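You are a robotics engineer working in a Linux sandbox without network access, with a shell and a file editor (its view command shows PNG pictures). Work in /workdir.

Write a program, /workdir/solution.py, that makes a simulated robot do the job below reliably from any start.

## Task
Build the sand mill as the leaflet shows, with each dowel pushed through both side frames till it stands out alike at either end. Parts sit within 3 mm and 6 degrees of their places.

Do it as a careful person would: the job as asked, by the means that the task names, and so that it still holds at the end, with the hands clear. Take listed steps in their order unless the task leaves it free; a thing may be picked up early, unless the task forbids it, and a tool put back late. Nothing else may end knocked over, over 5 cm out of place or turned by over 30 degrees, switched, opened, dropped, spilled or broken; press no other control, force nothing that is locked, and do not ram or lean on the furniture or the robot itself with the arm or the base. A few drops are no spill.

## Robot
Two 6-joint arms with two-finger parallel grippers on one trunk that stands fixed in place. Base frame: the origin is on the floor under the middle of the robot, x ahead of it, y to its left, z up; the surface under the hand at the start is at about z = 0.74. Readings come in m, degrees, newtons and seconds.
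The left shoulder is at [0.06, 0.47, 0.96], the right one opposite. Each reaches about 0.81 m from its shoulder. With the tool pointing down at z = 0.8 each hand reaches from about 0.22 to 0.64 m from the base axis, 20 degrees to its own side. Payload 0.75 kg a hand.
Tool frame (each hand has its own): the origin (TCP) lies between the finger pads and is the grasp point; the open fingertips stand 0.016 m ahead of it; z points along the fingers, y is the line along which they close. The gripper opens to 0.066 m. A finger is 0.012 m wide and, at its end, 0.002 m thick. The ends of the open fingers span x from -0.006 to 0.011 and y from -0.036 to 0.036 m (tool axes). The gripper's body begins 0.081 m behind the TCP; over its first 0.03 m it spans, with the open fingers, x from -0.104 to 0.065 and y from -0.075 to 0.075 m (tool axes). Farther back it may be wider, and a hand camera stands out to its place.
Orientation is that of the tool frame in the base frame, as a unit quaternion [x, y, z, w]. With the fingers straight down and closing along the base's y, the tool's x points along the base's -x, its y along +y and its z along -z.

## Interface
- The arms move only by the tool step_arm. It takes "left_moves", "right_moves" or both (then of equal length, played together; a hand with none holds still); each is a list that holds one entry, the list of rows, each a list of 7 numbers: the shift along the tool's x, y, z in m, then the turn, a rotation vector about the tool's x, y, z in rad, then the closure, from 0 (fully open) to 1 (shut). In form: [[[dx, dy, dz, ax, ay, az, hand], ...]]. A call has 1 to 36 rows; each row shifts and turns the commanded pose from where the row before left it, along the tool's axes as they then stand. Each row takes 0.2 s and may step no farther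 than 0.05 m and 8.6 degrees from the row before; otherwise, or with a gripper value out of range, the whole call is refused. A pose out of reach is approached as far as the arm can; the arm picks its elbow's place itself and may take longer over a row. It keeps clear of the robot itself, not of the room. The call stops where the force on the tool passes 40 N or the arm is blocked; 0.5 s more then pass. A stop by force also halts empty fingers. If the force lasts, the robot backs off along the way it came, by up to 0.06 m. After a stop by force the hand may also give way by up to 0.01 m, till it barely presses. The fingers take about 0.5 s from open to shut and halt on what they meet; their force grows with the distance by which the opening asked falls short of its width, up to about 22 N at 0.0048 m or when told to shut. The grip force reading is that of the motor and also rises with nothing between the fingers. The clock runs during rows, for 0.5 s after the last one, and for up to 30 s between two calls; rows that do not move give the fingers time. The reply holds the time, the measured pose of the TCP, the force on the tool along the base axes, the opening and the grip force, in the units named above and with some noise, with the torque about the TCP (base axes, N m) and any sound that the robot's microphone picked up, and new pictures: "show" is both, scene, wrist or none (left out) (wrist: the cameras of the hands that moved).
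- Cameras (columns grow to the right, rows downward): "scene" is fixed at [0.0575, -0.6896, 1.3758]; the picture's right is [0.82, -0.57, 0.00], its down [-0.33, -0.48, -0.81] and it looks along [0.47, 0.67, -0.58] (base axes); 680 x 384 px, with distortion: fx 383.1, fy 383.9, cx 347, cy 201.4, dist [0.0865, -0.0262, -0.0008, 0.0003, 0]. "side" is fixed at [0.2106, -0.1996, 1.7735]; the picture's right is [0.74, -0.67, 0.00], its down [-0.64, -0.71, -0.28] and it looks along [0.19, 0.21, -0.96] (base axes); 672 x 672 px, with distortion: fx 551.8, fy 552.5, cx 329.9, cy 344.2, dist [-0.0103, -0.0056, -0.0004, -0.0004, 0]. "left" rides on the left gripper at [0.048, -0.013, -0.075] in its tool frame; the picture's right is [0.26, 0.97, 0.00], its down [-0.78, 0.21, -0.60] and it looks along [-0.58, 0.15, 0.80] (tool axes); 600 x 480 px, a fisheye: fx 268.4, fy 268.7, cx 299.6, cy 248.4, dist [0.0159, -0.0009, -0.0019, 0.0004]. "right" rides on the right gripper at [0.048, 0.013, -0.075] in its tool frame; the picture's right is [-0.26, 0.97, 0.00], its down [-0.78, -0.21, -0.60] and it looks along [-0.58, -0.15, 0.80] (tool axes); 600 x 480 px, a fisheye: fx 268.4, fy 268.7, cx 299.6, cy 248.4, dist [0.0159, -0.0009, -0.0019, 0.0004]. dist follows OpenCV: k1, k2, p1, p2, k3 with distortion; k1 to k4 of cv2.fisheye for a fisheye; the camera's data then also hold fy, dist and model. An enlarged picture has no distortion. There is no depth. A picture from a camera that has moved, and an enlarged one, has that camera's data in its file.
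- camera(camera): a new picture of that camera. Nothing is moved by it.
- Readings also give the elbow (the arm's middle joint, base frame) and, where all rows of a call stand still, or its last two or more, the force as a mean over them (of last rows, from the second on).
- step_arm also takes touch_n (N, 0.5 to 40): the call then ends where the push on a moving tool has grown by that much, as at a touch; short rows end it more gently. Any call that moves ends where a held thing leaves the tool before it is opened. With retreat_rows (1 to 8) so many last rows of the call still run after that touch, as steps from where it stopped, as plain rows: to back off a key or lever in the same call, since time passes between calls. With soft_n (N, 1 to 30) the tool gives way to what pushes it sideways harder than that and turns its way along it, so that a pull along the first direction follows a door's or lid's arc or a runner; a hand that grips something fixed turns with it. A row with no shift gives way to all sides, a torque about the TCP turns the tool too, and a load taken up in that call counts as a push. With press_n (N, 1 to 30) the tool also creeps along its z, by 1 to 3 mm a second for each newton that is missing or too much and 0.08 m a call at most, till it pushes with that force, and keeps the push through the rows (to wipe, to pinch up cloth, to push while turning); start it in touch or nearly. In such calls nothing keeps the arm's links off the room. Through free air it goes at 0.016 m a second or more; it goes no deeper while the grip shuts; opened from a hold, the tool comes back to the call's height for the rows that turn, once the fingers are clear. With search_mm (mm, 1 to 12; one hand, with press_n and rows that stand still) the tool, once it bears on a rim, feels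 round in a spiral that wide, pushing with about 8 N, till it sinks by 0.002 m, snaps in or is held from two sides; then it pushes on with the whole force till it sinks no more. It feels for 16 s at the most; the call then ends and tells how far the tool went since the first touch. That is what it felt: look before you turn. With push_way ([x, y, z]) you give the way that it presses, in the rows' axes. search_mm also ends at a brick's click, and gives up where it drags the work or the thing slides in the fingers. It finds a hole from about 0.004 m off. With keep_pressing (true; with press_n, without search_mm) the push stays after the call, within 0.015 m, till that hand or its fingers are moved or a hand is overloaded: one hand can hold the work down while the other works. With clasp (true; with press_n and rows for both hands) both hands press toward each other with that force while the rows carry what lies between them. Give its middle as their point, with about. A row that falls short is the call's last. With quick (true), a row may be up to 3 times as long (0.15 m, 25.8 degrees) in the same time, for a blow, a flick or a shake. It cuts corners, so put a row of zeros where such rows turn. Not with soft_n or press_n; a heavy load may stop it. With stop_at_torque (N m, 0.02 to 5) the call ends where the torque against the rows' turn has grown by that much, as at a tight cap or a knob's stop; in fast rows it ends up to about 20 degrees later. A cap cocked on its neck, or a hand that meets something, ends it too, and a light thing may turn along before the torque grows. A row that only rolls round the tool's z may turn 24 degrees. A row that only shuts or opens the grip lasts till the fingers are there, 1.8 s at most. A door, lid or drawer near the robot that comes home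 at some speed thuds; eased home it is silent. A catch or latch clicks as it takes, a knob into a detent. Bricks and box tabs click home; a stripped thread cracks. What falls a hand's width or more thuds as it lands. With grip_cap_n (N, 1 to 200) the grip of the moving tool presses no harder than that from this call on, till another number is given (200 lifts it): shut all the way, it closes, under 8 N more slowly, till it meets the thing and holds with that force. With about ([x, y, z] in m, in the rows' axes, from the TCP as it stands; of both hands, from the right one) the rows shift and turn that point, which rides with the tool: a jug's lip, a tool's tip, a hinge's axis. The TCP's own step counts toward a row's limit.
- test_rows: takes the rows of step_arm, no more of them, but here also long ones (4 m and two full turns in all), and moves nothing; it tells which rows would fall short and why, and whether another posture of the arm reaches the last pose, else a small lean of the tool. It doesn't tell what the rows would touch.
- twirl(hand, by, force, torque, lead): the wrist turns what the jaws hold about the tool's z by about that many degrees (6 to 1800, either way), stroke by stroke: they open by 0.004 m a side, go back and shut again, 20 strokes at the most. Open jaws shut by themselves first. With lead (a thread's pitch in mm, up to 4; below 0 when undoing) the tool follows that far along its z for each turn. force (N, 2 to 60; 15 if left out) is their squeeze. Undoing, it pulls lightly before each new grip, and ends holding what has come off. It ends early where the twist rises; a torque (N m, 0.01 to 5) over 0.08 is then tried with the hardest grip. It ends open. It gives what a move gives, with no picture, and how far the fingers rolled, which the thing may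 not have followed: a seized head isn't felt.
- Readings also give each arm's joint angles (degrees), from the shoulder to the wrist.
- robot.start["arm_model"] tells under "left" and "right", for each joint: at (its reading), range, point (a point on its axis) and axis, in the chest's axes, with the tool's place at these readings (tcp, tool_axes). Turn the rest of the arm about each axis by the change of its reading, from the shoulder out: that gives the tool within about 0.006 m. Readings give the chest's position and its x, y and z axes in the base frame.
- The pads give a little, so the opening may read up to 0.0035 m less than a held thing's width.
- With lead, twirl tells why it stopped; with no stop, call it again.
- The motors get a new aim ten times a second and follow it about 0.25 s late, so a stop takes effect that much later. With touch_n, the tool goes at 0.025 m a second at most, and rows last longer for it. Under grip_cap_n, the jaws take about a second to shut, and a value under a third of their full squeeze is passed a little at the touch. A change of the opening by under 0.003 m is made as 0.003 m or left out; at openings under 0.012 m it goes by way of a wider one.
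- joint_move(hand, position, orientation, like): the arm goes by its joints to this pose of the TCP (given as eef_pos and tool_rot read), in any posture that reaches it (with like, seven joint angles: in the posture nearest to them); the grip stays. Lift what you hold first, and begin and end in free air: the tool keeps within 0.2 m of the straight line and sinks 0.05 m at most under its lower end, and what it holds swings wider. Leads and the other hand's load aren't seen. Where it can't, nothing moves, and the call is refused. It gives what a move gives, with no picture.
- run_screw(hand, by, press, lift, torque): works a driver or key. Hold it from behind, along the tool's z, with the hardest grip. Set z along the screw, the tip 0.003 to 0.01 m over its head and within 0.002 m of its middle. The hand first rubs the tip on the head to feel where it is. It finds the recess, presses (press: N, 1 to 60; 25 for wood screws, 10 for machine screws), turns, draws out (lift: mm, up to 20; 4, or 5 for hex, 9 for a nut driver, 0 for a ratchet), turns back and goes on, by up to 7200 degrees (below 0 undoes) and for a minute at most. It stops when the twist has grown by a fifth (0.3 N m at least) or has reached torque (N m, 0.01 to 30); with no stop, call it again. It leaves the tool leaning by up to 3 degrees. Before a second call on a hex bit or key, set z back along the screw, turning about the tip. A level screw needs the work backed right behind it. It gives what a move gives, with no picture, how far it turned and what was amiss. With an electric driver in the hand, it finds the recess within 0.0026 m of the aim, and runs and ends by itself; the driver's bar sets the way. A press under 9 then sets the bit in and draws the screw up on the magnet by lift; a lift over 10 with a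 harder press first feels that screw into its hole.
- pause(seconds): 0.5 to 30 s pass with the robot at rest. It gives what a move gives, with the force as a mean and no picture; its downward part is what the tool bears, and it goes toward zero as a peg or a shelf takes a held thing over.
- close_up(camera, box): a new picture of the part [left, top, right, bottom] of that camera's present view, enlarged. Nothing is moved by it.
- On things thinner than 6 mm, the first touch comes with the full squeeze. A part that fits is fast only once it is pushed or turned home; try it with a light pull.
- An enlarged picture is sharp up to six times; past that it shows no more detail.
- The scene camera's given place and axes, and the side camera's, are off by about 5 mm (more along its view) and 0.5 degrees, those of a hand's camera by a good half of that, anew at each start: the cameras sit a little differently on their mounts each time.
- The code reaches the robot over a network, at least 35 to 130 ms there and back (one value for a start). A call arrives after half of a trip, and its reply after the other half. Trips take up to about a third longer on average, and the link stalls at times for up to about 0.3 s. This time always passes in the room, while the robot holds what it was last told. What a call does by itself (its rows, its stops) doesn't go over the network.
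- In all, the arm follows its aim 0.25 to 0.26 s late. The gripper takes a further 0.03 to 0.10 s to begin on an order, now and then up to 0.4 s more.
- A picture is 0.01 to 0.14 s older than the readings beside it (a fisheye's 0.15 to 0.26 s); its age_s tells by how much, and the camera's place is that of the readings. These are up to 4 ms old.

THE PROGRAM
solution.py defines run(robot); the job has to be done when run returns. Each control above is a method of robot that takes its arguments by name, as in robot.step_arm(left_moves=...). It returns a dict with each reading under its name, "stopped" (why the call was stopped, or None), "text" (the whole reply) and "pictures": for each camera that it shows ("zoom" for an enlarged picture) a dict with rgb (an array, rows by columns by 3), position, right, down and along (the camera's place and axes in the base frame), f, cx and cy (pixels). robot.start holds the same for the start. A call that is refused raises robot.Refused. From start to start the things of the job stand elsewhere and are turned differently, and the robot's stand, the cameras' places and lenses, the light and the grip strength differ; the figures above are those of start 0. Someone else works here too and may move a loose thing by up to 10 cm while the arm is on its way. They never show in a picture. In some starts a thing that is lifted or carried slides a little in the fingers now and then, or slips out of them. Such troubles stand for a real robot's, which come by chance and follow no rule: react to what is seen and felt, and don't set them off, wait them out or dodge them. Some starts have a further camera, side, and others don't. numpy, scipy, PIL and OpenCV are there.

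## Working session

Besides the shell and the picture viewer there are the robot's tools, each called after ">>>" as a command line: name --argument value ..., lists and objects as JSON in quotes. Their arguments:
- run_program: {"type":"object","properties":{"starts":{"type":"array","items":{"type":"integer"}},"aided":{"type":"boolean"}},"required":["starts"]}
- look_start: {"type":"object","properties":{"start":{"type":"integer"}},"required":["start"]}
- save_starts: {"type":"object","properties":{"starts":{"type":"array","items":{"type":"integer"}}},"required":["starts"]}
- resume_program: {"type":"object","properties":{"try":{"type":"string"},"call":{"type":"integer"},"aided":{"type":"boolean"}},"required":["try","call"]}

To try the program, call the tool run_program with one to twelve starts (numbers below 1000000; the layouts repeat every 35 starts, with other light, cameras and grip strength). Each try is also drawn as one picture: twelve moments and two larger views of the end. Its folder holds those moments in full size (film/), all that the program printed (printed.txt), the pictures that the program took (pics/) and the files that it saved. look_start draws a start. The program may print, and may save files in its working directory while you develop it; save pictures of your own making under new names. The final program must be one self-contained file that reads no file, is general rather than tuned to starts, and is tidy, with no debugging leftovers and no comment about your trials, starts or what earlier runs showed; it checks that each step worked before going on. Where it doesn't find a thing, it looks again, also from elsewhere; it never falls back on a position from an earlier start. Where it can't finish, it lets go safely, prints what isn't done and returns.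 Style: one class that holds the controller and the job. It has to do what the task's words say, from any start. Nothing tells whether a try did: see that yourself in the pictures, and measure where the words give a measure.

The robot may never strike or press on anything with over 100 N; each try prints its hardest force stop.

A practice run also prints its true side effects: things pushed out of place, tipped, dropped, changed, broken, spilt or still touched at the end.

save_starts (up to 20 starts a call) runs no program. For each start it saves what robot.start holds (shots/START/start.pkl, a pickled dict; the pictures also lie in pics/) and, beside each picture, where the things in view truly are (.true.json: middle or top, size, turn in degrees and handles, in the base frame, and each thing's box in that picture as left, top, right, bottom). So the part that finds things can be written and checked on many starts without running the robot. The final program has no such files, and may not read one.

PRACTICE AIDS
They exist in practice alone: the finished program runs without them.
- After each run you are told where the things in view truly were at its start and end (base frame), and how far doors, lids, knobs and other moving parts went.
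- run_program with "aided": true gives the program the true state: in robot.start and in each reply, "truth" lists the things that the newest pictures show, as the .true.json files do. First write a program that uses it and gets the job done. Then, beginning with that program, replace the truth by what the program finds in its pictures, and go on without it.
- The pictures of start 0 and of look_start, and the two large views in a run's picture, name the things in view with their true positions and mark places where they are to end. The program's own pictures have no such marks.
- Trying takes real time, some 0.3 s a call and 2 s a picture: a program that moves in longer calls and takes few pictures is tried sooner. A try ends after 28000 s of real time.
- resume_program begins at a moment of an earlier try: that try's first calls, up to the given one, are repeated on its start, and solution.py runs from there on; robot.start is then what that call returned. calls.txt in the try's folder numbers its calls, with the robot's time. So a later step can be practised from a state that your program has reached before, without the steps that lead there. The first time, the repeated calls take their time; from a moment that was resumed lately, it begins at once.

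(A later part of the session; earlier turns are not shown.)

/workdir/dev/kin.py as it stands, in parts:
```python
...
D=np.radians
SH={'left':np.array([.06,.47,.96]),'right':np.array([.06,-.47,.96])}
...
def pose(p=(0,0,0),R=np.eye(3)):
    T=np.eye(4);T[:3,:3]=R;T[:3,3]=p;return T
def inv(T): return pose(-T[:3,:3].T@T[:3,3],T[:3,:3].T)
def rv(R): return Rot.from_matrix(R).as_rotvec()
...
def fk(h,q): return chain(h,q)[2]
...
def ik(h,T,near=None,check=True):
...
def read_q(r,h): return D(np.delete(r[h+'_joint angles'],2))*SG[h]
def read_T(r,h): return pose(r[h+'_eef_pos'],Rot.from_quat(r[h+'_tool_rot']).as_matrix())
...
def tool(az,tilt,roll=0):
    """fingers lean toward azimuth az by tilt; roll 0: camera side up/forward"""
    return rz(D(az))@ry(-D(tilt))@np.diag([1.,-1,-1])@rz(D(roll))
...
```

>>> run_program --starts '[0]'

```text
start 0: the program ran to its end; ended at 106 s after 73 calls; force stops 0; side effects: none; picture: runs/012_start0/film.png
truly, at the start (base frame, m): mill base middle [0.388, 0.029, 0.749], turned 15.0 degrees; catch tray middle [0.372, 0.173, 0.753], turned -7.0 degrees; side frame middle [0.589, 0.322, 0.836], turned -87.0 degrees; side frame middle [0.535, 0.319, 0.836], turned -87.0 degrees; paddle wheel middle [0.666, -0.186, 0.768], turned 56.0 degrees; paddle wheel middle [0.37, -0.406, 0.768], turned 6.0 degrees; dowel middle [0.342, -0.143, 0.755], turned -88.0 degrees; dowel middle [0.343, -0.187, 0.755], turned -88.0 degrees; dowel middle [0.345, -0.231, 0.755], turned -88.0 degrees; dowel middle [0.346, -0.275, 0.755], turned -88.0 degrees; top deck middle [0.558, -0.233, 0.755], turned -95.0 degrees; sand hopper middle [0.441, 0.264, 0.762], turned -77.0 degrees; sand sieve middle [0.67, 0.255, 0.75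], turned -85.0 degrees; frame rack middle [0.562, 0.32, 0.749], turned -87.0 degrees; dowel rest middle [0.344, -0.209, 0.748], turned -88.0 degrees; wheel cradle middle [0.455, -0.22, 0.745], turned -90.0 degrees
truly, at the end (base frame, m): mill base middle [0.388, 0.029, 0.749], turned 15.0 degrees; catch tray middle [0.372, 0.173, 0.753], turned -7.0 degrees; side frame middle [0.589, 0.322, 0.836], turned -87.0 degrees; side frame middle [0.535, 0.319, 0.836], turned -87.0 degrees; paddle wheel middle [0.666, -0.186, 0.768], turned 56.0 degrees; paddle wheel middle [0.37, -0.406, 0.768], turned 6.0 degrees; dowel middle [0.342, -0.143, 0.755], turned -88.0 degrees; dowel middle [0.343, -0.187, 0.755], turned -88.0 degrees; dowel middle [0.345, -0.231, 0.755], turned -88.0 degrees; dowel middle [0.346, -0.275, 0.755], turned -88.0 degrees; top deck middle [0.558, -0.233, 0.755], turned -95.0 degrees; sand hopper middle [0.441, 0.264, 0.762], turned -77.0 degrees; sand sieve middle [0.67, 0.255, 0.75], turned -85.0 degrees; frame rack middle [0.562, 0.32, 0.749], turned -87.0 degrees; deck rest middle [0.558, -0.233, 0.746], turned -95.0 degrees; wheel cradle middle [0.455, -0.22, 0.745], turned -90.0 degrees
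0.11] [ 1.2 16.6 76.7  0.  87.6  1. ] 43.3
-y10 [1.  0.2 6.7] [-0.    0.92  0.  ] [ 0.  16.6 76.7  0.  87.6  0. ] 44.3
y10 [0.9 9.  6.9] [-0.    0.92 -0.11] [ 1.2 16.6 76.7  0.  87.6  1. ] 45.4
-y10 [0.6 0.4 6.8] [-0.    0.92  0.11] [ 0.1 16.6 76.7  0.  87.6  0.1] 46.4
y10 slow [1.  9.  6.9] [-0.    0.92  0.  ] [ 1.2 16.6 76.7  0.  87.6  1.1] 49.0
-y10 slow [0.9 0.5 7. ] [-0.    0.92  0.  ] [ 0.1 16.7 76.7  0.  87.6  0. ] 51.7
y10 slow [0.9 8.5 7.2] [-0.    1.03  0.  ] [ 1.1 16.7 76.7  0.  87.6  1. ] 54.3
-y10 slow [0.8 1.5 7.3] [-0.    1.03  0.  ] [ 0.2 16.7 76.7  0.  87.6  0.1] 57.0
y10 slow [1.1 8.4 7.4] [-0.    1.03  0.  ] [ 1.1 16.7 76.7  0.  87.6  1. ] 59.6
-y10 slow [0.9 0.9 7.5] [-0.    1.03  0.  ] [ 0.1 16.7 76.7  0.  87.6  0.1] 62.2
y10 slow [1.1 9.  7.5] [-0.    1.03  0.  ] [ 1.2 16.7 76.8  0.  87.6  1.1] 64.9
-y10 slow [0.7 1.4 7.7] [-0.    1.03  0.  ] [ 0.2 16.7 76.7  0.  87.6  0.1] 67.5
y10 slow [1.  8.5 7.6] [-0.    1.03  0.  ] [ 1.1 16.7 76.8  0.  87.6  1. ] 70.2
-y10 slow [0.9 1.1 7.5] [-0.    1.03  0.  ] [ 0.1 16.7 76.7  0.  87.6  0.1] 72.8
y10 slow [0.8 8.4 7.3] [-0.    1.03  0.  ] [ 1.1 16.7 76.7  0.  87.6  1. ] 75.5
-y10 slow [1.  1.4 7.5] [-0.    1.03  0.  ] [ 0.2 16.7 76.7  0.  87.6  0.1] 78.1
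y10 touch [1.  8.7 7.5] [-0.    1.03  0.  ] [ 1.1 16.7 76.7  0.  87.6  1.1] 80.8
-y10 touch [0.9 1.2 7.6] [-0.    1.03  0.  ] [ 0.1 16.7 76.7  0.  87.6  0.1] 83.4
y10 touch [0.9 8.7 7.5] [-0.    1.03  0.  ] [ 1.1 16.7 76.7  0.  87.6  1. ] 86.0
-y10 touch [0.7 0.9 7.7] [-0.    1.03  0.  ] [ 0.1 16.7 76.7  0.  87.6  0.1] 88.7
y10 touch [1.  8.6 7.6] [-0.    1.03  0.  ] [ 1.1 16.7 76.7  0.  87.6  1. ] 91.3
-y10 touch [0.9 1.2 7.7] [-0.    1.03  0.  ] [ 0.1 16.7 76.8  0.  87.6  0.1] 94.0
y10 touch [1.  8.9 7.7] [-0.    1.15  0.  ] [ 1.2 16.7 76.8  0.  87.6  1.1] 96.6
-y10 touch [0.8 1.4 7.8] [-0.    1.15  0.  ] [ 0.2 16.7 76.8  0.  87.6  0.1] 99.3
jm10 [1.1 9.3 7.7] [-0.    1.15 -0.11] [ 1.2 16.7 76.8  0.  87.6  1. ] 100.1
jm0 [1.1 0.3 7.8] [-0.    1.15  0.11] [ 0.  16.7 76.7  0.  87.6  0.1] 101.0
jm10 [1.2 9.1 7.8] [-0.    1.03 -0.11] [ 1.2 16.7 76.8  0.  87.6  1. ] 101.8
jm0 [0.8 0.4 7.9] [-0.    1.03  0.11] [ 0.1 16.7 76.7  0.  87.6  0.1] 102.7
jm10 [1.  9.1 7.7] [-0.    1.03 -0.11] [ 1.2 16.7 76.7  0.  87.6  1. ] 103.6
jm0 [0.8 0.6 7.8] [-0.    1.03  0.11] [ 0.1 16.7 76.7  0.  87.6  0.1] 104.5
jm10 [0.9 9.1 7.5] [-0.    1.03 -0.11] [ 1.2 16.7 76.7  0.  87.6  1. ] 105.4
jm0 [1.  0.6 7.6] [-0.    1.03  0.11] [ 0.1 16.7 76.7  0.  87.6  0.1] 106.2
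```

```bash
cd /workdir && head -45 runs/012_start0/printed.txt
```

```text
jm [ 1.  -1.1  2.6] [0.11 0.46 0.  ] [-0.1 16.3 76.4 -0.1 87.8 -0.1] 2.0
zero [ 1.  -1.   2.8] [0.11 0.46 0.  ] [-0.1 16.3 76.4 -0.1 87.8 -0.1] 2.8
zero [ 1. -1.  3.] [0.11 0.46 0.  ] [-0.1 16.3 76.5 -0.1 87.8 -0.1] 3.7
zero [ 1.  -1.   3.1] [0.11 0.57 0.  ] [-0.1 16.3 76.5 -0.1 87.8 -0.1] 4.5
zero [ 1.  -1.   3.4] [0.11 0.57 0.  ] [-0.1 16.3 76.5 -0.1 87.8 -0.1] 5.4
zero [ 0.8 -0.9  3.8] [0.11 0.46 0.  ] [-0.1 16.3 76.5 -0.1 87.7 -0.1] 6.2
zero [ 0.8 -0.9  3.9] [0.11 0.46 0.  ] [-0.1 16.3 76.6 -0.1 87.7 -0.1] 7.1
zero [ 0.8 -0.9  4. ] [0.11 0.57 0.  ] [-0.1 16.4 76.6 -0.1 87.6 -0.1] 7.9
zero [ 0.9 -0.9  4.2] [0.11 0.57 0.  ] [-0.1 16.4 76.6 -0.1 87.6 -0.1] 8.7
y.3 [ 0.9 -0.9  4.3] [0.11 0.57 0.  ] [-0.1 16.4 76.6 -0.1 87.6 -0.1] 9.6
y.3 [ 0.9 -0.8  4.4] [0.11 0.57 0.  ] [-0.1 16.4 76.6 -0.1 87.6 -0.1] 10.4
y.3 [ 0.9 -0.9  4.8] [0.11 0.57 0.  ] [-0.1 16.4 76.6 -0.1 87.6 -0.1] 11.3
y.3 [ 0.9 -0.8  4.9] [0.11 0.57 0.  ] [-0.1 16.4 76.7 -0.1 87.6 -0.1] 12.1
y.3 [ 1.1 -0.2  4.9] [0.11 0.69 0.  ] [ 0.  16.4 76.7 -0.1 87.6 -0.1] 13.0
y.3 [ 1.1 -0.1  4.9] [0.11 0.69 0.  ] [ 0.  16.4 76.7 -0.1 87.6 -0.1] 13.8
y.3 [ 1.1 -0.1  5. ] [0.11 0.69 0.  ] [ 0.  16.4 76.7 -0.1 87.6 -0.1] 14.6
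y.3 [1.1 0.7 5.3] [0.11 0.69 0.  ] [ 0.1 16.4 76.7 -0.1 87.6  0.1] 15.5
y.3 [1.1 0.7 5.4] [0.11 0.69 0.  ] [ 0.1 16.4 76.7 -0.1 87.6  0.1] 16.3
y.3 [1.1 0.7 5.4] [0.11 0.69 0.  ] [ 0.1 16.4 76.7 -0.1 87.6  0.1] 17.1
y.3 [1.1 1.8 5.4] [0.11 0.69 0.  ] [ 0.3 16.5 76.7 -0.1 87.6  0.2] 18.0
y.3 [1.  1.9 5.3] [0.11 0.69 0.  ] [ 0.3 16.5 76.7 -0.1 87.7  0.2] 19.0
-y.3+hold [1.  1.9 5.4] [0.11 0.69 0.  ] [ 0.3 16.5 76.7 -0.1 87.7  0.2] 20.3
-y.3+hold [1.  2.  5.6] [0.11 0.8  0.  ] [ 0.3 16.5 76.7  0.  87.7  0.2] 21.5
-y.3+hold [1.  2.  5.7] [0.11 0.8  0.  ] [ 0.3 16.5 76.7  0.  87.6  0.2] 22.8
-y.3+hold [1.  2.  5.8] [-0.   0.8  0. ] [ 0.3 16.5 76.7  0.  87.6  0.2] 24.0
-y.3+hold [1.  2.  5.8] [-0.   0.8  0. ] [ 0.3 16.5 76.7  0.  87.7  0.2] 25.2
-y.3+hold [1.  2.  5.9] [-0.   0.8  0. ] [ 0.3 16.5 76.7  0.  87.7  0.2] 26.5
-y.3+hold [1.1 1.8 5.9] [-0.   0.8  0. ] [ 0.3 16.5 76.7  0.  87.7  0.2] 27.7
-y.3+hold [1.2 1.8 6. ] [-0.   0.8  0. ] [ 0.3 16.5 76.7  0.  87.7  0.2] 29.0
-y.3+hold [1.2 1.8 6.1] [-0.   0.8  0. ] [ 0.3 16.5 76.7  0.  87.7  0.2] 30.2
-y.3+hold [1.2 1.5 6.1] [-0.    0.92  0.  ] [ 0.2 16.6 76.7  0.  87.7  0.2] 31.5
-y.3+hold [1.1 1.5 6.2] [-0.    0.92  0.  ] [ 0.2 16.6 76.7  0.  87.6  0.2] 32.7
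-y.3+hold [0.9 0.3 6.3] [-0.    0.92  0.  ] [ 0.1 16.6 76.7  0.  87.6  0. ] 33.9
y10 [1.1 9.6 6.3] [-0.    0.92 -0.11] [ 1.3 16.6 76.7  0.  87.6  1.1] 35.0
-y10 [1.  0.1 6.5] [-0.    0.92  0.  ] [ 0.  16.6 76.7  0.  87.6  0. ] 36.0
y10 [1.1 9.1 6.4] [-0.    0.92 -0.11] [ 1.2 16.6 76.7  0.  87.6  1.1] 37.0
-y10 [0.9 0.9 6.4] [-0.    0.92  0.11] [ 0.1 16.6 76.7  0.  87.6  0.2] 38.1
y10 [1.1 9.1 6.5] [-0.    0.92 -0.11] [ 1.2 16.6 76.7  0.  87.6  1.1] 39.1
-y10 [0.8 0.8 6.7] [-0.    0.92  0.11] [ 0.1 16.6 76.7  0.  87.6  0.1] 40.2
y10 [0.9 8.8 6.4] [-0.    0.92 -0.11] [ 1.2 16.6 76.7  0.  87.6  1. ] 41.2
-y10 [0.9 0.3 6.9] [-0.    0.92  0.11] [ 0.1 16.6 76.7  0.  87.6  0.1] 42.2
y10 [1.1 8.9 6.7] [-0.    0.92 -0.11] [ 1.2 16.6 76.7  0.  87.6  1. ] 43.3
-y10 [1.  0.2 6.7] [-0.    0.92  0.  ] [ 0.  16.6 76.7  0.  87.6  0. ] 44.3
y10 [0.9 9.  6.9] [-0.    0.92 -0.11] [ 1.2 16.6 76.7  0.  87.6  1. ] 45.4
-y10 [0.6 0.4 6.8] [-0.    0.92  0.11] [ 0.1 16.6 76.7  0.  87.6  0.1] 46.4
```

```bash
cd /workdir && cat > solution.py <<'EOF'
import sys;sys.path.insert(0,'/workdir/dev')
from kin import *
def run(robot):
    h='right';T=pose([.45,-.12,1.02],tool(70,55,0));C=[T]
    def jm(T):
        C[0]=T
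        return robot.joint_move(hand=h,position=[float(x) for x in T[:3,3]],orientation=[float(x) for x in Rot.from_matrix(T[:3,:3]).as_quat()])
    def show(r,tag):
        q=read_q(r,h);e=inv(C[0])@read_T(r,h);print(tag,np.round(e[:3,3]*1e3,1),np.round(np.degrees(rv(e[:3,:3])),2),np.round(np.degrees(ik(h,C[0],q)-q),1))
    def st(Ts,two=False,**k):
        rows=[]
        for T in Ts:
            d=inv(C[0])@T;C[0]=T;rows.append([*map(float,d[:3,3]),*map(float,rv(d[:3,:3])),0.])
        if two: k['left_moves']=[[[0.]*7]*len(rows)]
        return robot.step_arm(right_moves=[rows],**k)
    r=jm(T);show(r,'jm');q=ik(h,T,read_q(r,h));d=D(.3)*np.array([.4,1,-1,1,1,1])
    for k in range(5): show(st([C[0]],True),'zero two')
    for k in range(14): q=q+d;show(st([fk(h,q)]),'one')
    for k in range(14): q=q+d;show(st([fk(h,q)]*3),'one+hold')
    for k in range(14): q=q-d;show(st([fk(h,q)],True),'two')
    for k in range(14): q=q-d;show(jm(fk(h,q)),'jm')
EOF
```

```text
(no output)
```

>>> run_program --starts '[0]'

```text
start 0: the program ran to its end; ended at 60 s after 62 calls; force stops 0; side effects: none; picture: runs/013_start0/film.png
truly, at the start (base frame, m): mill base middle [0.388, 0.029, 0.749], turned 15.0 degrees; catch tray middle [0.372, 0.173, 0.753], turned -7.0 degrees; side frame middle [0.589, 0.322, 0.836], turned -87.0 degrees; side frame middle [0.535, 0.319, 0.836], turned -87.0 degrees; paddle wheel middle [0.666, -0.186, 0.768], turned 56.0 degrees; paddle wheel middle [0.37, -0.406, 0.768], turned 6.0 degrees; dowel middle [0.342, -0.143, 0.755], turned -88.0 degrees; dowel middle [0.343, -0.187, 0.755], turned -88.0 degrees; dowel middle [0.345, -0.231, 0.755], turned -88.0 degrees; dowel middle [0.346, -0.275, 0.755],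 turned -88.0 degrees; top deck middle [0.558, -0.233, 0.755], turned -95.0 degrees; sand hopper middle [0.441, 0.264, 0.762], turned -77.0 degrees; sand sieve middle [0.67, 0.255, 0.75], turned -85.0 degrees; frame rack middle [0.562, 0.32, 0.749], turned -87.0 degrees; dowel rest middle [0.344, -0.209, 0.748], turned -88.0 degrees; wheel cradle middle [0.455, -0.22, 0.745], turned -90.0 degrees
truly, at the end (base frame, m): mill base middle [0.388, 0.029, 0.749], turned 15.0 degrees; catch tray middle [0.372, 0.173, 0.753], turned -7.0 degrees; side frame middle [0.589, 0.322, 0.836], turned -87.0 degrees; side frame middle [0.535, 0.319, 0.836], turned -87.0 degrees; paddle wheel middle [0.666, -0.186, 0.768], turned 56.0 degrees; paddle wheel middle [0.37, -0.406, 0.768], turned 6.0 degrees; dowel middle [0.342, -0.143, 0.755], turned -88.0 degrees; dowel middle [0.343, -0.187, 0.755], turned -88.0 degrees; dowel middle [0.345, -0.231, 0.755], turned -88.0 degrees; dowel middle [0.346, -0.275, 0.755], turned -88.0 degrees; top deck middle [0.558, -0.233, 0.755], turned -95.0 degrees; sand hopper middle [0.441, 0.264, 0.762], turned -77.0 degrees; sand sieve middle [0.67, 0.255, 0.75], turned -85.0 degrees; wheel cradle middle [0.455, -0.22, 0.745], turned -90.0 degrees; dowel rest middle [0.344, -0.209, 0.748], turned -88.0 degrees; deck rest middle [0.558, -0.233, 0.746], turned -95.0 degrees
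-10.3   1.    1.4] [ 0.12 -1.19  0.35] [ 0.1 -0.1 -1.1  0.3  0.   0.3]
one+hold [-10.1   1.4   1.9] [-0.17 -1.28  0.28] [ 0.  -0.1 -1.   0.6  0.2  0. ]
one+hold [-9.6  1.6  2.2] [-0.02 -1.06  0.55] [ 0.1 -0.2 -0.9  0.3  0.1 -0.1]
one+hold [-10.2   2.2   1.8] [-0.23 -1.09  0.52] [ 0.1 -0.1 -1.2  0.2  0.4  0.3]
one+hold [-10.    1.8   2.5] [-0.09 -1.26  0.35] [ 0.1 -0.3 -0.9  0.5  0.1  0.2]
two [-8.2  2.2  4.2] [-0.08 -0.75  0.4 ] [-0.  -0.6 -0.6 -0.1  0.3  0.4]
two [-8.5  1.4  5.7] [ 0.41 -0.9   0.69] [-0.1 -0.9 -0.3 -0.2 -0.1  0.1]
two [-10.3   2.3   7.3] [ 0.29 -1.28  0.64] [-0.2 -1.2 -0.2  0.1  0.   0. ]
two [-13.3   2.7   9.3] [ 0.44 -1.4   1.03] [-0.2 -1.5 -0.4 -0.1  0.1  0.1]
two [-13.8   3.3   9.5] [ 0.49 -1.41  1.16] [-0.1 -1.6 -0.3 -0.4 -0.1  0.3]
two [-13.6   2.3   9.9] [ 0.7  -1.57  1.26] [-0.2 -1.7 -0.1  0.1 -0.3 -0.3]
two [-13.9   1.4   9.9] [ 0.69 -1.55  1.17] [-0.2 -1.6 -0.3 -0.2 -0.2  0. ]
two [-12.5   1.6   9.2] [ 0.57 -1.3   1.18] [-0.2 -1.5 -0.3 -0.3  0.   0.1]
two [-13.9   1.5   9.6] [ 0.7  -1.8   0.81] [-0.2 -1.6 -0.1  0.5 -0.3 -0.3]
two [-13.4   1.9  10. ] [ 0.68 -1.54  0.98] [-0.2 -1.7 -0.2 -0.1 -0.2  0.1]
two [-14.    2.3   9.9] [ 0.67 -1.63  0.99] [-0.1 -1.7 -0.2  0.  -0.2  0. ]
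two [-13.1   1.2  10.4] [ 0.76 -1.54  1.25] [-0.2 -1.7 -0.1  0.  -0.2 -0.2]
two [-12.8   1.3  10.3] [ 0.88 -1.4   0.95] [-0.1 -1.8 -0.  -0.3 -0.4  0.3]
two [-12.9   1.    9.9] [ 0.59 -1.69  0.9 ] [-0.2 -1.6 -0.   0.4 -0.2 -0.2]
jm [-13.1   1.3  10. ] [ 0.7  -1.24  0.89] [-0.1 -1.7 -0.2 -0.3 -0.1  0.4]
jm [-12.3   1.1  10. ] [ 0.81 -1.44  1.16] [-0.1 -1.7  0.1  0.  -0.2 -0.2]
jm [-12.3   0.7  10.5] [ 0.82 -1.57  0.78] [-0.1 -1.8  0.2  0.1 -0.4  0. ]
jm [-12.9   0.8  10.4] [ 0.82 -1.52  1.01] [-0.1 -1.8  0.1  0.  -0.4  0. ]
jm [-13.6   0.9  10.5] [ 0.77 -1.56  1.11] [-0.1 -1.8 -0.   0.1 -0.3 -0.1]
jm [-13.4   1.2  10.5] [ 0.74 -1.59  1.  ] [-0.1 -1.8 -0.   0.2 -0.2 -0.1]
jm [-13.    0.4  10.5] [ 0.81 -1.39  0.79] [-0.1 -1.7 -0.2 -0.3 -0.1  0.4]
jm [-11.6   0.4  10.1] [ 0.86 -1.42  1.05] [-0.1 -1.7  0.1  0.  -0.3 -0.3]
jm [-12.6   0.6  10. ] [ 0.79 -1.46  0.85] [-0.2 -1.7 -0.1  0.   0.   0. ]
jm [-12.7   0.2   9.9] [ 0.89 -1.43  0.85] [-0.1 -1.7 -0.   0.  -0.3  0.1]
jm [-12.6  -0.2  10.7] [ 0.84 -1.46  0.96] [-0.2 -1.8 -0.1 -0.2 -0.1  0. ]
jm [-11.6  -0.5  10.1] [ 0.94 -1.55  0.75] [-0.1 -1.7  0.2  0.4 -0.4 -0.3]
jm [-12.   -0.5  10.2] [ 1.02 -1.34  0.85] [-0.  -1.8 -0.  -0.2 -0.3  0.2]
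jm [-11.6  -0.5  10. ] [ 0.84 -1.52  0.78] [-0.2 -1.7  0.1  0.3 -0.2 -0.3]
```

```bash
cd /workdir && cat > tmp/k6.py <<'EOF'
import sys;sys.path.insert(0,'/workdir/dev')
from kin import *
def hyp(R):
    r=Rot.from_matrix(R);o={}
    for n in (2,3): o['quat%d'%n]=Rot.from_quat(np.round(r.as_quat(),n)).as_matrix()
    o['rv2']=Rot.from_rotvec(np.round(r.as_rotvec(),2)).as_matrix()
    for e in('xyz','zyx','ZYZ'):
        o['e'+e]=Rot.from_euler(e,np.round(r.as_euler(e),2)).as_matrix()
        o['d'+e]=Rot.from_euler(e,np.round(r.as_euler(e,True),0),True).as_matrix()
    M=np.round(R,2);o['mat']=Rot.from_matrix(M).as_matrix()
    for a,b in((2,1),(2,0),(0,1),(1,2),(0,2)):
        u=M[:,a]/np.linalg.norm(M[:,a]);v=M[:,b]-u*(u@M[:,b]);v/=np.linalg.norm(v);N=np.zeros((3,3));N[:,a]=u;N[:,b]=v;c=3-a-b;N[:,c]=np.cross(N[:,(c+1)%3],N[:,(c+2)%3]);o['ax%d%d'%(a,b)]=N
    return o
res={};Y=[];P=[]
for s in(0,19):
  for h in SH:
    for n in (1,2):
        L=[l for l in pickle.load(open(f'runs/010_start{s}/log.pkl','rb')) if l['tag'][0]==n]
        for seg in(L[14:25],L[30:41]):
            y=np.array([np.degrees(read_q(l['r'],h)-ik(h,l['cmd'][h],read_q(l['r'],h))) for l in seg]);Y.append(y-y.mean(0))
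            X={}
            for l in seg:
                C=l['cmd'][h];q=ik(h,C,read_q(l['r'],h))
                for k,R in list(hyp(C[:3,:3]).items())+[('none',C[:3,:3])]:
                    X.setdefault(k,[]).append(np.degrees(ik(h,pose(np.round(C[:3,3],3),R),q)-q))
            for k in X: res.setdefault(k,[]).append(np.array(X[k])-np.mean(X[k],0))
Y=np.vstack(Y);print('raw',Y.std(0))
for k in res: print(k,(Y-np.vstack(res[k])).std(0))
EOF
python3 tmp/k6.py
```

```text
raw [0.0659 0.1244 0.185  0.2109 0.1732 0.2383]
quat2 [0.1523 0.2872 0.4893 0.6147 0.5563 0.6615]
quat3 [0.0729 0.1413 0.2206 0.2145 0.1923 0.2491]
rv2 [0.1037 0.1674 0.2649 0.322  0.2627 0.334 ]
exyz [0.1028 0.1855 0.313  0.3667 0.3491 0.402 ]
dxyz [0.1497 0.2595 0.4514 0.5866 0.5418 0.6367]
ezyx [0.1028 0.1684 0.279  0.3836 0.2854 0.4064]
dzyx [0.1456 0.233  0.4292 0.5887 0.4788 0.5723]
eZYZ [0.0823 0.1839 0.3277 0.3712 0.3176 0.458 ]
dZYZ [0.0967 0.249  0.4432 0.4789 0.4939 0.5822]
mat [0.0853 0.1509 0.242  0.2809 0.237  0.3251]
ax21 [0.0952 0.1612 0.2671 0.3434 0.2671 0.3937]
ax20 [0.0952 0.1612 0.2671 0.3434 0.2671 0.3693]
ax01 [0.1028 0.1867 0.3193 0.3988 0.3382 0.4319]
ax12 [0.1062 0.1905 0.306  0.3536 0.3251 0.4092]
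ax02 [0.0934 0.1611 0.2853 0.3909 0.2855 0.428 ]
none [0.0724 0.14   0.2191 0.2135 0.1847 0.2489]
```

```bash
cd /workdir && cat > solution.py <<'EOF'
import sys;sys.path.insert(0,'/workdir/dev')
from kin import *
def run(robot):
    h='right';T=pose([.5,-.47,1.02],tool(0,0,180));C=[T]
    def jm(T):
        C[0]=T
        return robot.joint_move(hand=h,position=[float(x) for x in T[:3,3]],orientation=[float(x) for x in Rot.from_matrix(T[:3,:3]).as_quat()])
    def st(d): return robot.step_arm(right_moves=[[list(map(float,d))+[0.]]])
    jm(T)
    print('roll',[round(np.degrees(read_q(st([0,0,0,0,0,D(.1)]),h))[5],1).item() for k in range(30)])
    jm(T)
    print('x',[round(np.degrees(read_q(st([0,0,0,D(.1),0,0]),h))[3],1).item() for k in range(30)])
    jm(T)
    print('y',[st([0,.0002,0,0,0,0])['right_eef_pos'][1] for k in range(30)])
    jm(pose([.45,-.12,1.02],tool(70,55,0)))
    print('roll',[np.round(np.degrees(read_q(st([0,0,0,0,0,D(.1)]),h))[3:],1).tolist() for k in range(30)])
    print('z',[np.round(np.degrees(read_q(st([0,0,.001,0,0,0]),h))[3:],1).tolist() for k in range(20)])
EOF
```

```text
(no output)
```

>>> run_program --starts '[0]'

```text
start 0: the program ran to its end; ended at 124 s after 144 calls; force stops 0; side effects: none; picture: runs/014_start0/film.png
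truly, at the start (base frame, m): mill base middle [0.388, 0.029, 0.749], turned 15.0 degrees; catch tray middle [0.372, 0.173, 0.753], turned -7.0 degrees; side frame middle [0.589, 0.322, 0.836], turned -87.0 degrees; side frame middle [0.535, 0.319, 0.836], turned -87.0 degrees; paddle wheel middle [0.666, -0.186, 0.768], turned 56.0 degrees; paddle wheel middle [0.37, -0.406, 0.768], turned 6.0 degrees; dowel middle [0.342, -0.143, 0.755], turned -88.0 degrees; dowel middle [0.343, -0.187, 0.755], turned -88.0 degrees; dowel middle [0.345, -0.231, 0.755], turned -88.0 degrees; dowel middle [0.346, -0.275, 0.755], turned -88.0 degrees; top deck middle [0.558, -0.233, 0.755], turned -95.0 degrees; sand hopper middle [0.441, 0.264, 0.762], turned -77.0 degrees; sand sieve middle [0.67, 0.255, 0.75], turned -85.0 degrees; frame rack middle [0.562, 0.32, 0.749], turned -87.0 degrees; dowel rest middle [0.344, -0.209, 0.748], turned -88.0 degrees; wheel cradle middle [0.455, -0.22, 0.745], turned -90.0 degrees
truly, at the end (base frame, m): mill base middle [0.388, 0.029, 0.749], turned 15.0 degrees; catch tray middle [0.372, 0.173, 0.753], turned -7.0 degrees; side frame middle [0.589, 0.322, 0.836], turned -87.0 degrees; side frame middle [0.535, 0.319, 0.836], turned -87.0 degrees; paddle wheel middle [0.666, -0.186, 0.768], turned 56.0 degrees; paddle wheel middle [0.37, -0.406, 0.768], turned 6.0 degrees; dowel middle [0.342, -0.143, 0.755], turned -88.0 degrees; dowel middle [0.343, -0.187, 0.755], turned -88.0 degrees; dowel middle [0.345, -0.231, 0.755], turned -88.0 degrees; dowel middle [0.346, -0.275, 0.755], turned -88.0 degrees; top deck middle [0.558, -0.233, 0.755], turned -95.0 degrees; sand hopper middle [0.441, 0.264, 0.762], turned -77.0 degrees;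 sand sieve middle [0.67, 0.255, 0.75], turned -85.0 degrees; wheel cradle middle [0.455, -0.22, 0.745], turned -90.0 degrees; dowel rest middle [0.344, -0.209, 0.748], turned -88.0 degrees; deck rest middle [0.558, -0.233, 0.746], turned -95.0 degrees
roll [-0.1, -0.1, 0.3, 0.3, 0.3, 0.3, 0.3, 0.3, 0.7, 0.7, 0.7, 1.1, 1.1, 1.1, 1.1, 1.4, 1.4, 1.4, 1.4, 1.7, 1.7, 1.7, 2.0, 2.0, 2.0, 2.3, 2.3, 2.3, 2.7, 2.7]
x [0.0, 0.0, 0.0, 0.0, -0.4, -0.4, -0.5, -0.5, -0.5, -0.9, -0.9, -0.9, -0.9, -1.3, -1.3, -1.3, -1.3, -1.7, -1.8, -1.8, -1.8, -2.0, -2.2, -2.2, -2.2, -2.2, -2.5, -2.6, -2.6, -2.9]
y [-0.4696, -0.4696, -0.4696, -0.4696, -0.4696, -0.4696, -0.4696, -0.4696, -0.4695, -0.4695, -0.4695, -0.4695, -0.4695, -0.4695, -0.4684, -0.4684, -0.4683, -0.4683, -0.4683, -0.4674, -0.4674, -0.4674, -0.4672, -0.4672, -0.4671, -0.4669, -0.4669, -0.4652, -0.4651, -0.4651]
roll [[60.1, 37.3, 100.2], [60.1, 37.3, 100.2], [60.1, 37.3, 100.2], [60.1, 37.3, 100.2], [60.0, 36.9, 100.6], [60.0, 36.9, 100.6], [60.0, 36.9, 100.6], [60.0, 36.9, 100.6], [60.1, 37.2, 100.7], [60.1, 37.2, 100.7], [60.1, 37.2, 101.0], [60.1, 37.2, 101.0], [60.1, 37.2, 101.0], [60.1, 37.2, 101.0], [60.1, 37.2, 101.5], [60.1, 37.2, 101.5], [60.1, 37.2, 101.5], [60.1, 37.2, 101.5], [60.1, 37.2, 101.5], [60.1, 37.1, 102.0], [60.1, 37.1, 102.0], [60.1, 37.1, 102.0], [60.1, 37.1, 102.0], [60.1, 37.1, 102.0], [60.1, 37.1, 102.5], [60.1, 37.1, 102.5], [60.1, 37.1, 102.5], [60.2, 37.1, 102.5], [60.2, 37.1, 102.5], [60.3, 37.1, 102.8]]
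z [[60.3, 37.1, 102.8], [60.3, 37.0, 102.8], [60.4, 37.0, 102.8], [60.5, 36.8, 102.8], [60.5, 36.8, 102.8], [60.7, 36.7, 102.7], [60.8, 36.5, 102.7], [60.8, 36.5, 102.7], [60.8, 36.4, 102.7], [60.9, 36.4, 102.7], [60.9, 36.2, 102.7], [60.9, 36.2, 102.7], [61.0, 36.0, 102.6], [61.1, 36.0, 102.6], [61.1, 35.9, 102.6], [61.2, 35.8, 102.5], [61.2, 35.7, 102.5], [61.2, 35.7, 102.5], [61.3, 35.5, 102.4], [61.3, 35.5, 102.4]]
```

```bash
cd /workdir && cat > tmp/k7.py <<'EOF'
import sys;sys.path.insert(0,'/workdir/dev')
from kin import *
Cs=[];Y=[];G=[];g=0
for s in(0,19):
  for h in SH:
    for n in (1,2):
        L=[l for l in pickle.load(open(f'runs/010_start{s}/log.pkl','rb')) if l['tag'][0]==n]
        for seg in(L[14:25],L[30:41]):
            for l in seg:
                Cs.append(l['cmd'][h]);T=read_T(l['r'],h);G.append(g)
                Y.append(np.r_[(T[:3,3]-Cs[-1][:3,3])*1e3,np.degrees(rv(Cs[-1][:3,:3].T@T[:3,:3]))])
            g+=1
Cs=np.array(Cs);Y=np.array(Y);G=np.array(G)
def cen(Y): return Y-np.array([Y[G==g].mean(0) for g in G])
Y=cen(Y);print(Y.std(0))
O=Rot.create_group('O');R0=Rot.from_matrix(Cs[:,:3,:3]);out=[]
for w in range(0,360,90):
  W=Rot.from_euler('z',w,True)
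  for i in range(24):
    r=W*R0*O[i];H={}
    for st in(.01,.005,.0025,.002):
        H['q',st]=Rot.from_quat(np.round(r.as_quat()/st)*st);H['v',st]=Rot.from_rotvec(np.round(r.as_rotvec()/st)*st)
        H['m',st]=Rot.from_matrix(np.round(r.as_matrix()/st)*st)
    for e in('xyz','XYZ'):
        for st in(.01,D(.5)): H[e,st]=Rot.from_euler(e,np.round(r.as_euler(e)/st)*st)
    for k,x in H.items():
        d=cen(np.degrees((R0.inv()*W.inv()*x*O[i].inv()).as_rotvec()))
        out.append((np.corrcoef(d.ravel(),Y[:,3:].ravel())[0,1],w,i,k))
print(sorted(out,key=lambda o:-o[0])[:5])
for a in range(3):
    z=np.exp(2j*np.pi*Cs[:,a,3]*1e3);print(a,np.mean(z*Y[:,a])/Y[:,a].std())
EOF
python3 tmp/k7.py
```

```text
[0.3816 0.4031 0.4909 0.1366 0.1318 0.1546]
[(np.float64(0.1442799235449477), 90, 12, ('v', 0.005)), (np.float64(0.14427992354494643), 0, 5, ('v', 0.005)), (np.float64(0.1442799235449458), 180, 6, ('v', 0.005)), (np.float64(0.14427992354494437), 270, 19, ('v', 0.005)), (np.float64(0.13145369699425527), 270, 10, ('v', 0.002))]
0 (-0.03180941133334725+0.0800494981763192j)
1 (-0.03854808229013322+0.10017209295676319j)
2 (-0.09169896893021172+0.03687534182773941j)
```

```bash
cd /workdir
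cat dev/mont.py; python3 - <<'EOF'
import pickle
for r in('006_start1','008_start1'):
    L=pickle.load(open(f'/workdir/runs/{r}/log.pkl','rb'))
    print([(i,p['cam'],p['tag'],p.get('model')) for i,p in enumerate(L)])
EOF
```

```text
import sys,cv2,numpy as np,glob
def mont(ims,cols,out,cell=None,gamma=1):
    ims=[cv2.imread(i) if isinstance(i,str) else i for i in ims]
    if cell: ims=[cv2.resize(i,None,fx=cell/max(i.shape[:2]),fy=cell/max(i.shape[:2]),interpolation=cv2.INTER_AREA if cell<max(i.shape[:2]) else cv2.INTER_CUBIC) for i in ims]
    h=max(i.shape[0] for i in ims);w=max(i.shape[1] for i in ims)
    W=np.zeros((h*-(-len(ims)//cols),w*cols,3),np.uint8)
    for k,i in enumerate(ims): W[k//cols*h:k//cols*h+i.shape[0],k%cols*w:k%cols*w+i.shape[1]]=i
    if gamma!=1: W=(255*(W/255.)**gamma).astype(np.uint8)
    cv2.imwrite(out,W)
if __name__=='__main__':
    run=glob.glob(f'/workdir/runs/{int(sys.argv[1]):03d}_*')[0]
    al=[f for f in sorted(glob.glob(f'{run}/pics/*.png')) if '/000_' not in f];fs=[al[int(n)] for n in sys.argv[2].split(',')]
    mont(fs,int(sys.argv[3]),'/workdir/tmp/a.png',int(sys.argv[4]) if len(sys.argv)>4 else None,float(sys.argv[5]) if len(sys.argv)>5 else 1)
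[(0, 'left', 'grip 0 0', 'fisheye'), (1, 'left', 'grip 0 0', None), (2, 'left', 'grip 0 0', None), (3, 'right', 'own 0 0', 'fisheye'), (4, 'scene', 'grip 0 0', None), (5, 'left', 'grip 90 0', 'fisheye'), (6, 'left', 'grip 90 0', None), (7, 'left', 'grip 90 0', None), (8, 'right', 'own 90 0', 'fisheye'), (9, 'scene', 'grip 90 0', None), (10, 'left', 'grip 90 0.5', 'fisheye'), (11, 'left', 'grip 90 0.5', None), (12, 'left', 'grip 90 0.5', None), (13, 'right', 'own 90 0.5', 'fisheye'), (14, 'scene', 'grip 90 0.5', None), (15, 'left', 'grip 90 1', 'fisheye'), (16, 'left', 'grip 90 1', None), (17, 'left', 'grip 90 1', None), (18, 'right', 'own 90 1', 'fisheye'), (19, 'scene', 'grip 90 1', None), (20, 'left', 'grip -90 1', 'fisheye'), (21, 'left', 'grip -90 1', None), (22, 'left', 'grip -90 1', None), (23, 'right', 'own -90 1', 'fisheye'), (24, 'scene', 'grip -90 1', None), (25, 'left', 'grip -90 0', 'fisheye'), (26, 'left', 'grip -90 0', None), (27, 'left', 'grip -90 0', None), (28, 'right', 'own -90 0', 'fisheye'), (29, 'scene', 'grip -90 0', None), (30, 'left', 'grip 45 0', 'fisheye'), (31, 'left', 'grip 45 0', None), (32, 'left', 'grip 45 0', None), (33, 'right', 'own 45 0', 'fisheye'), (34, 'scene', 'grip 45 0', None)]
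[(0, 'left', 'frame', 'fisheye'), (1, 'left', 'frame', None), (2, 'left', 'frame', None), (3, 'left', 'frame', None), (4, 'left', 'frame', None), (5, 'left', 'frame', None), (6, 'left', 'frame', None), (7, 'left', 'frame', 'fisheye'), (8, 'left', 'frame', None), (9, 'left', 'frame', 'fisheye'), (10, 'left', 'frame', None), (11, 'left', 'hopper', 'fisheye'), (12, 'left', 'hopper', None), (13, 'left', 'hopper', 'fisheye'), (14, 'left', 'hopper', None), (15, 'left', 'sieve', 'fisheye'), (16, 'left', 'sieve', None), (17, 'left', 'sieve', 'fisheye'), (18, 'left', 'sieve', None), (19, 'left', 'tray', 'fisheye'), (20, 'left', 'tray', None), (21, 'left', 'tray', 'fisheye'), (22, 'left', 'tray', None), (23, 'left', 'base', 'fisheye'), (24, 'left', 'base', None), (25, 'right', 'yellow', 'fisheye'), (26, 'right', 'yellow', None), (27, 'right', 'red', 'fisheye'), (28, 'right', 'red', None), (29, 'right', 'red', 'fisheye'), (30, 'right', 'red', None), (31, 'right', 'dowels', 'fisheye'), (32, 'right', 'dowels', None), (33, 'right', 'dowels', None), (34, 'right', 'dowels', 'fisheye'), (35, 'right', 'dowels', None), (36, 'right', 'dowels', None), (37, 'right', 'deck', 'fisheye'), (38, 'right', 'deck', None), (39, 'right', 'deck', 'fisheye'), (40, 'right', 'deck', None), (41, 'right', 'cradle', 'fisheye'), (42, 'right', 'cradle', None), (43, 'right', '', None), (44, 'right', '', None), (45, 'side', 'side', None), (46, 'scene', 'scene', None), (47, 'side', 'side', None), (48, 'scene', 'scene', None), (49, 'side', 'side', None), (50, 'scene', 'scene', None)]
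```

```bash
cd /workdir && python3 dev/mont.py 8 0,9,20,26,28,30,32,34,35,38,40,43 4 480 0.8 && cp tmp/a.png tmp/b.png && python3 dev/mont.py 6 0,5,15,25,3,18 3 500 0.55
```

```text
(no output)
```

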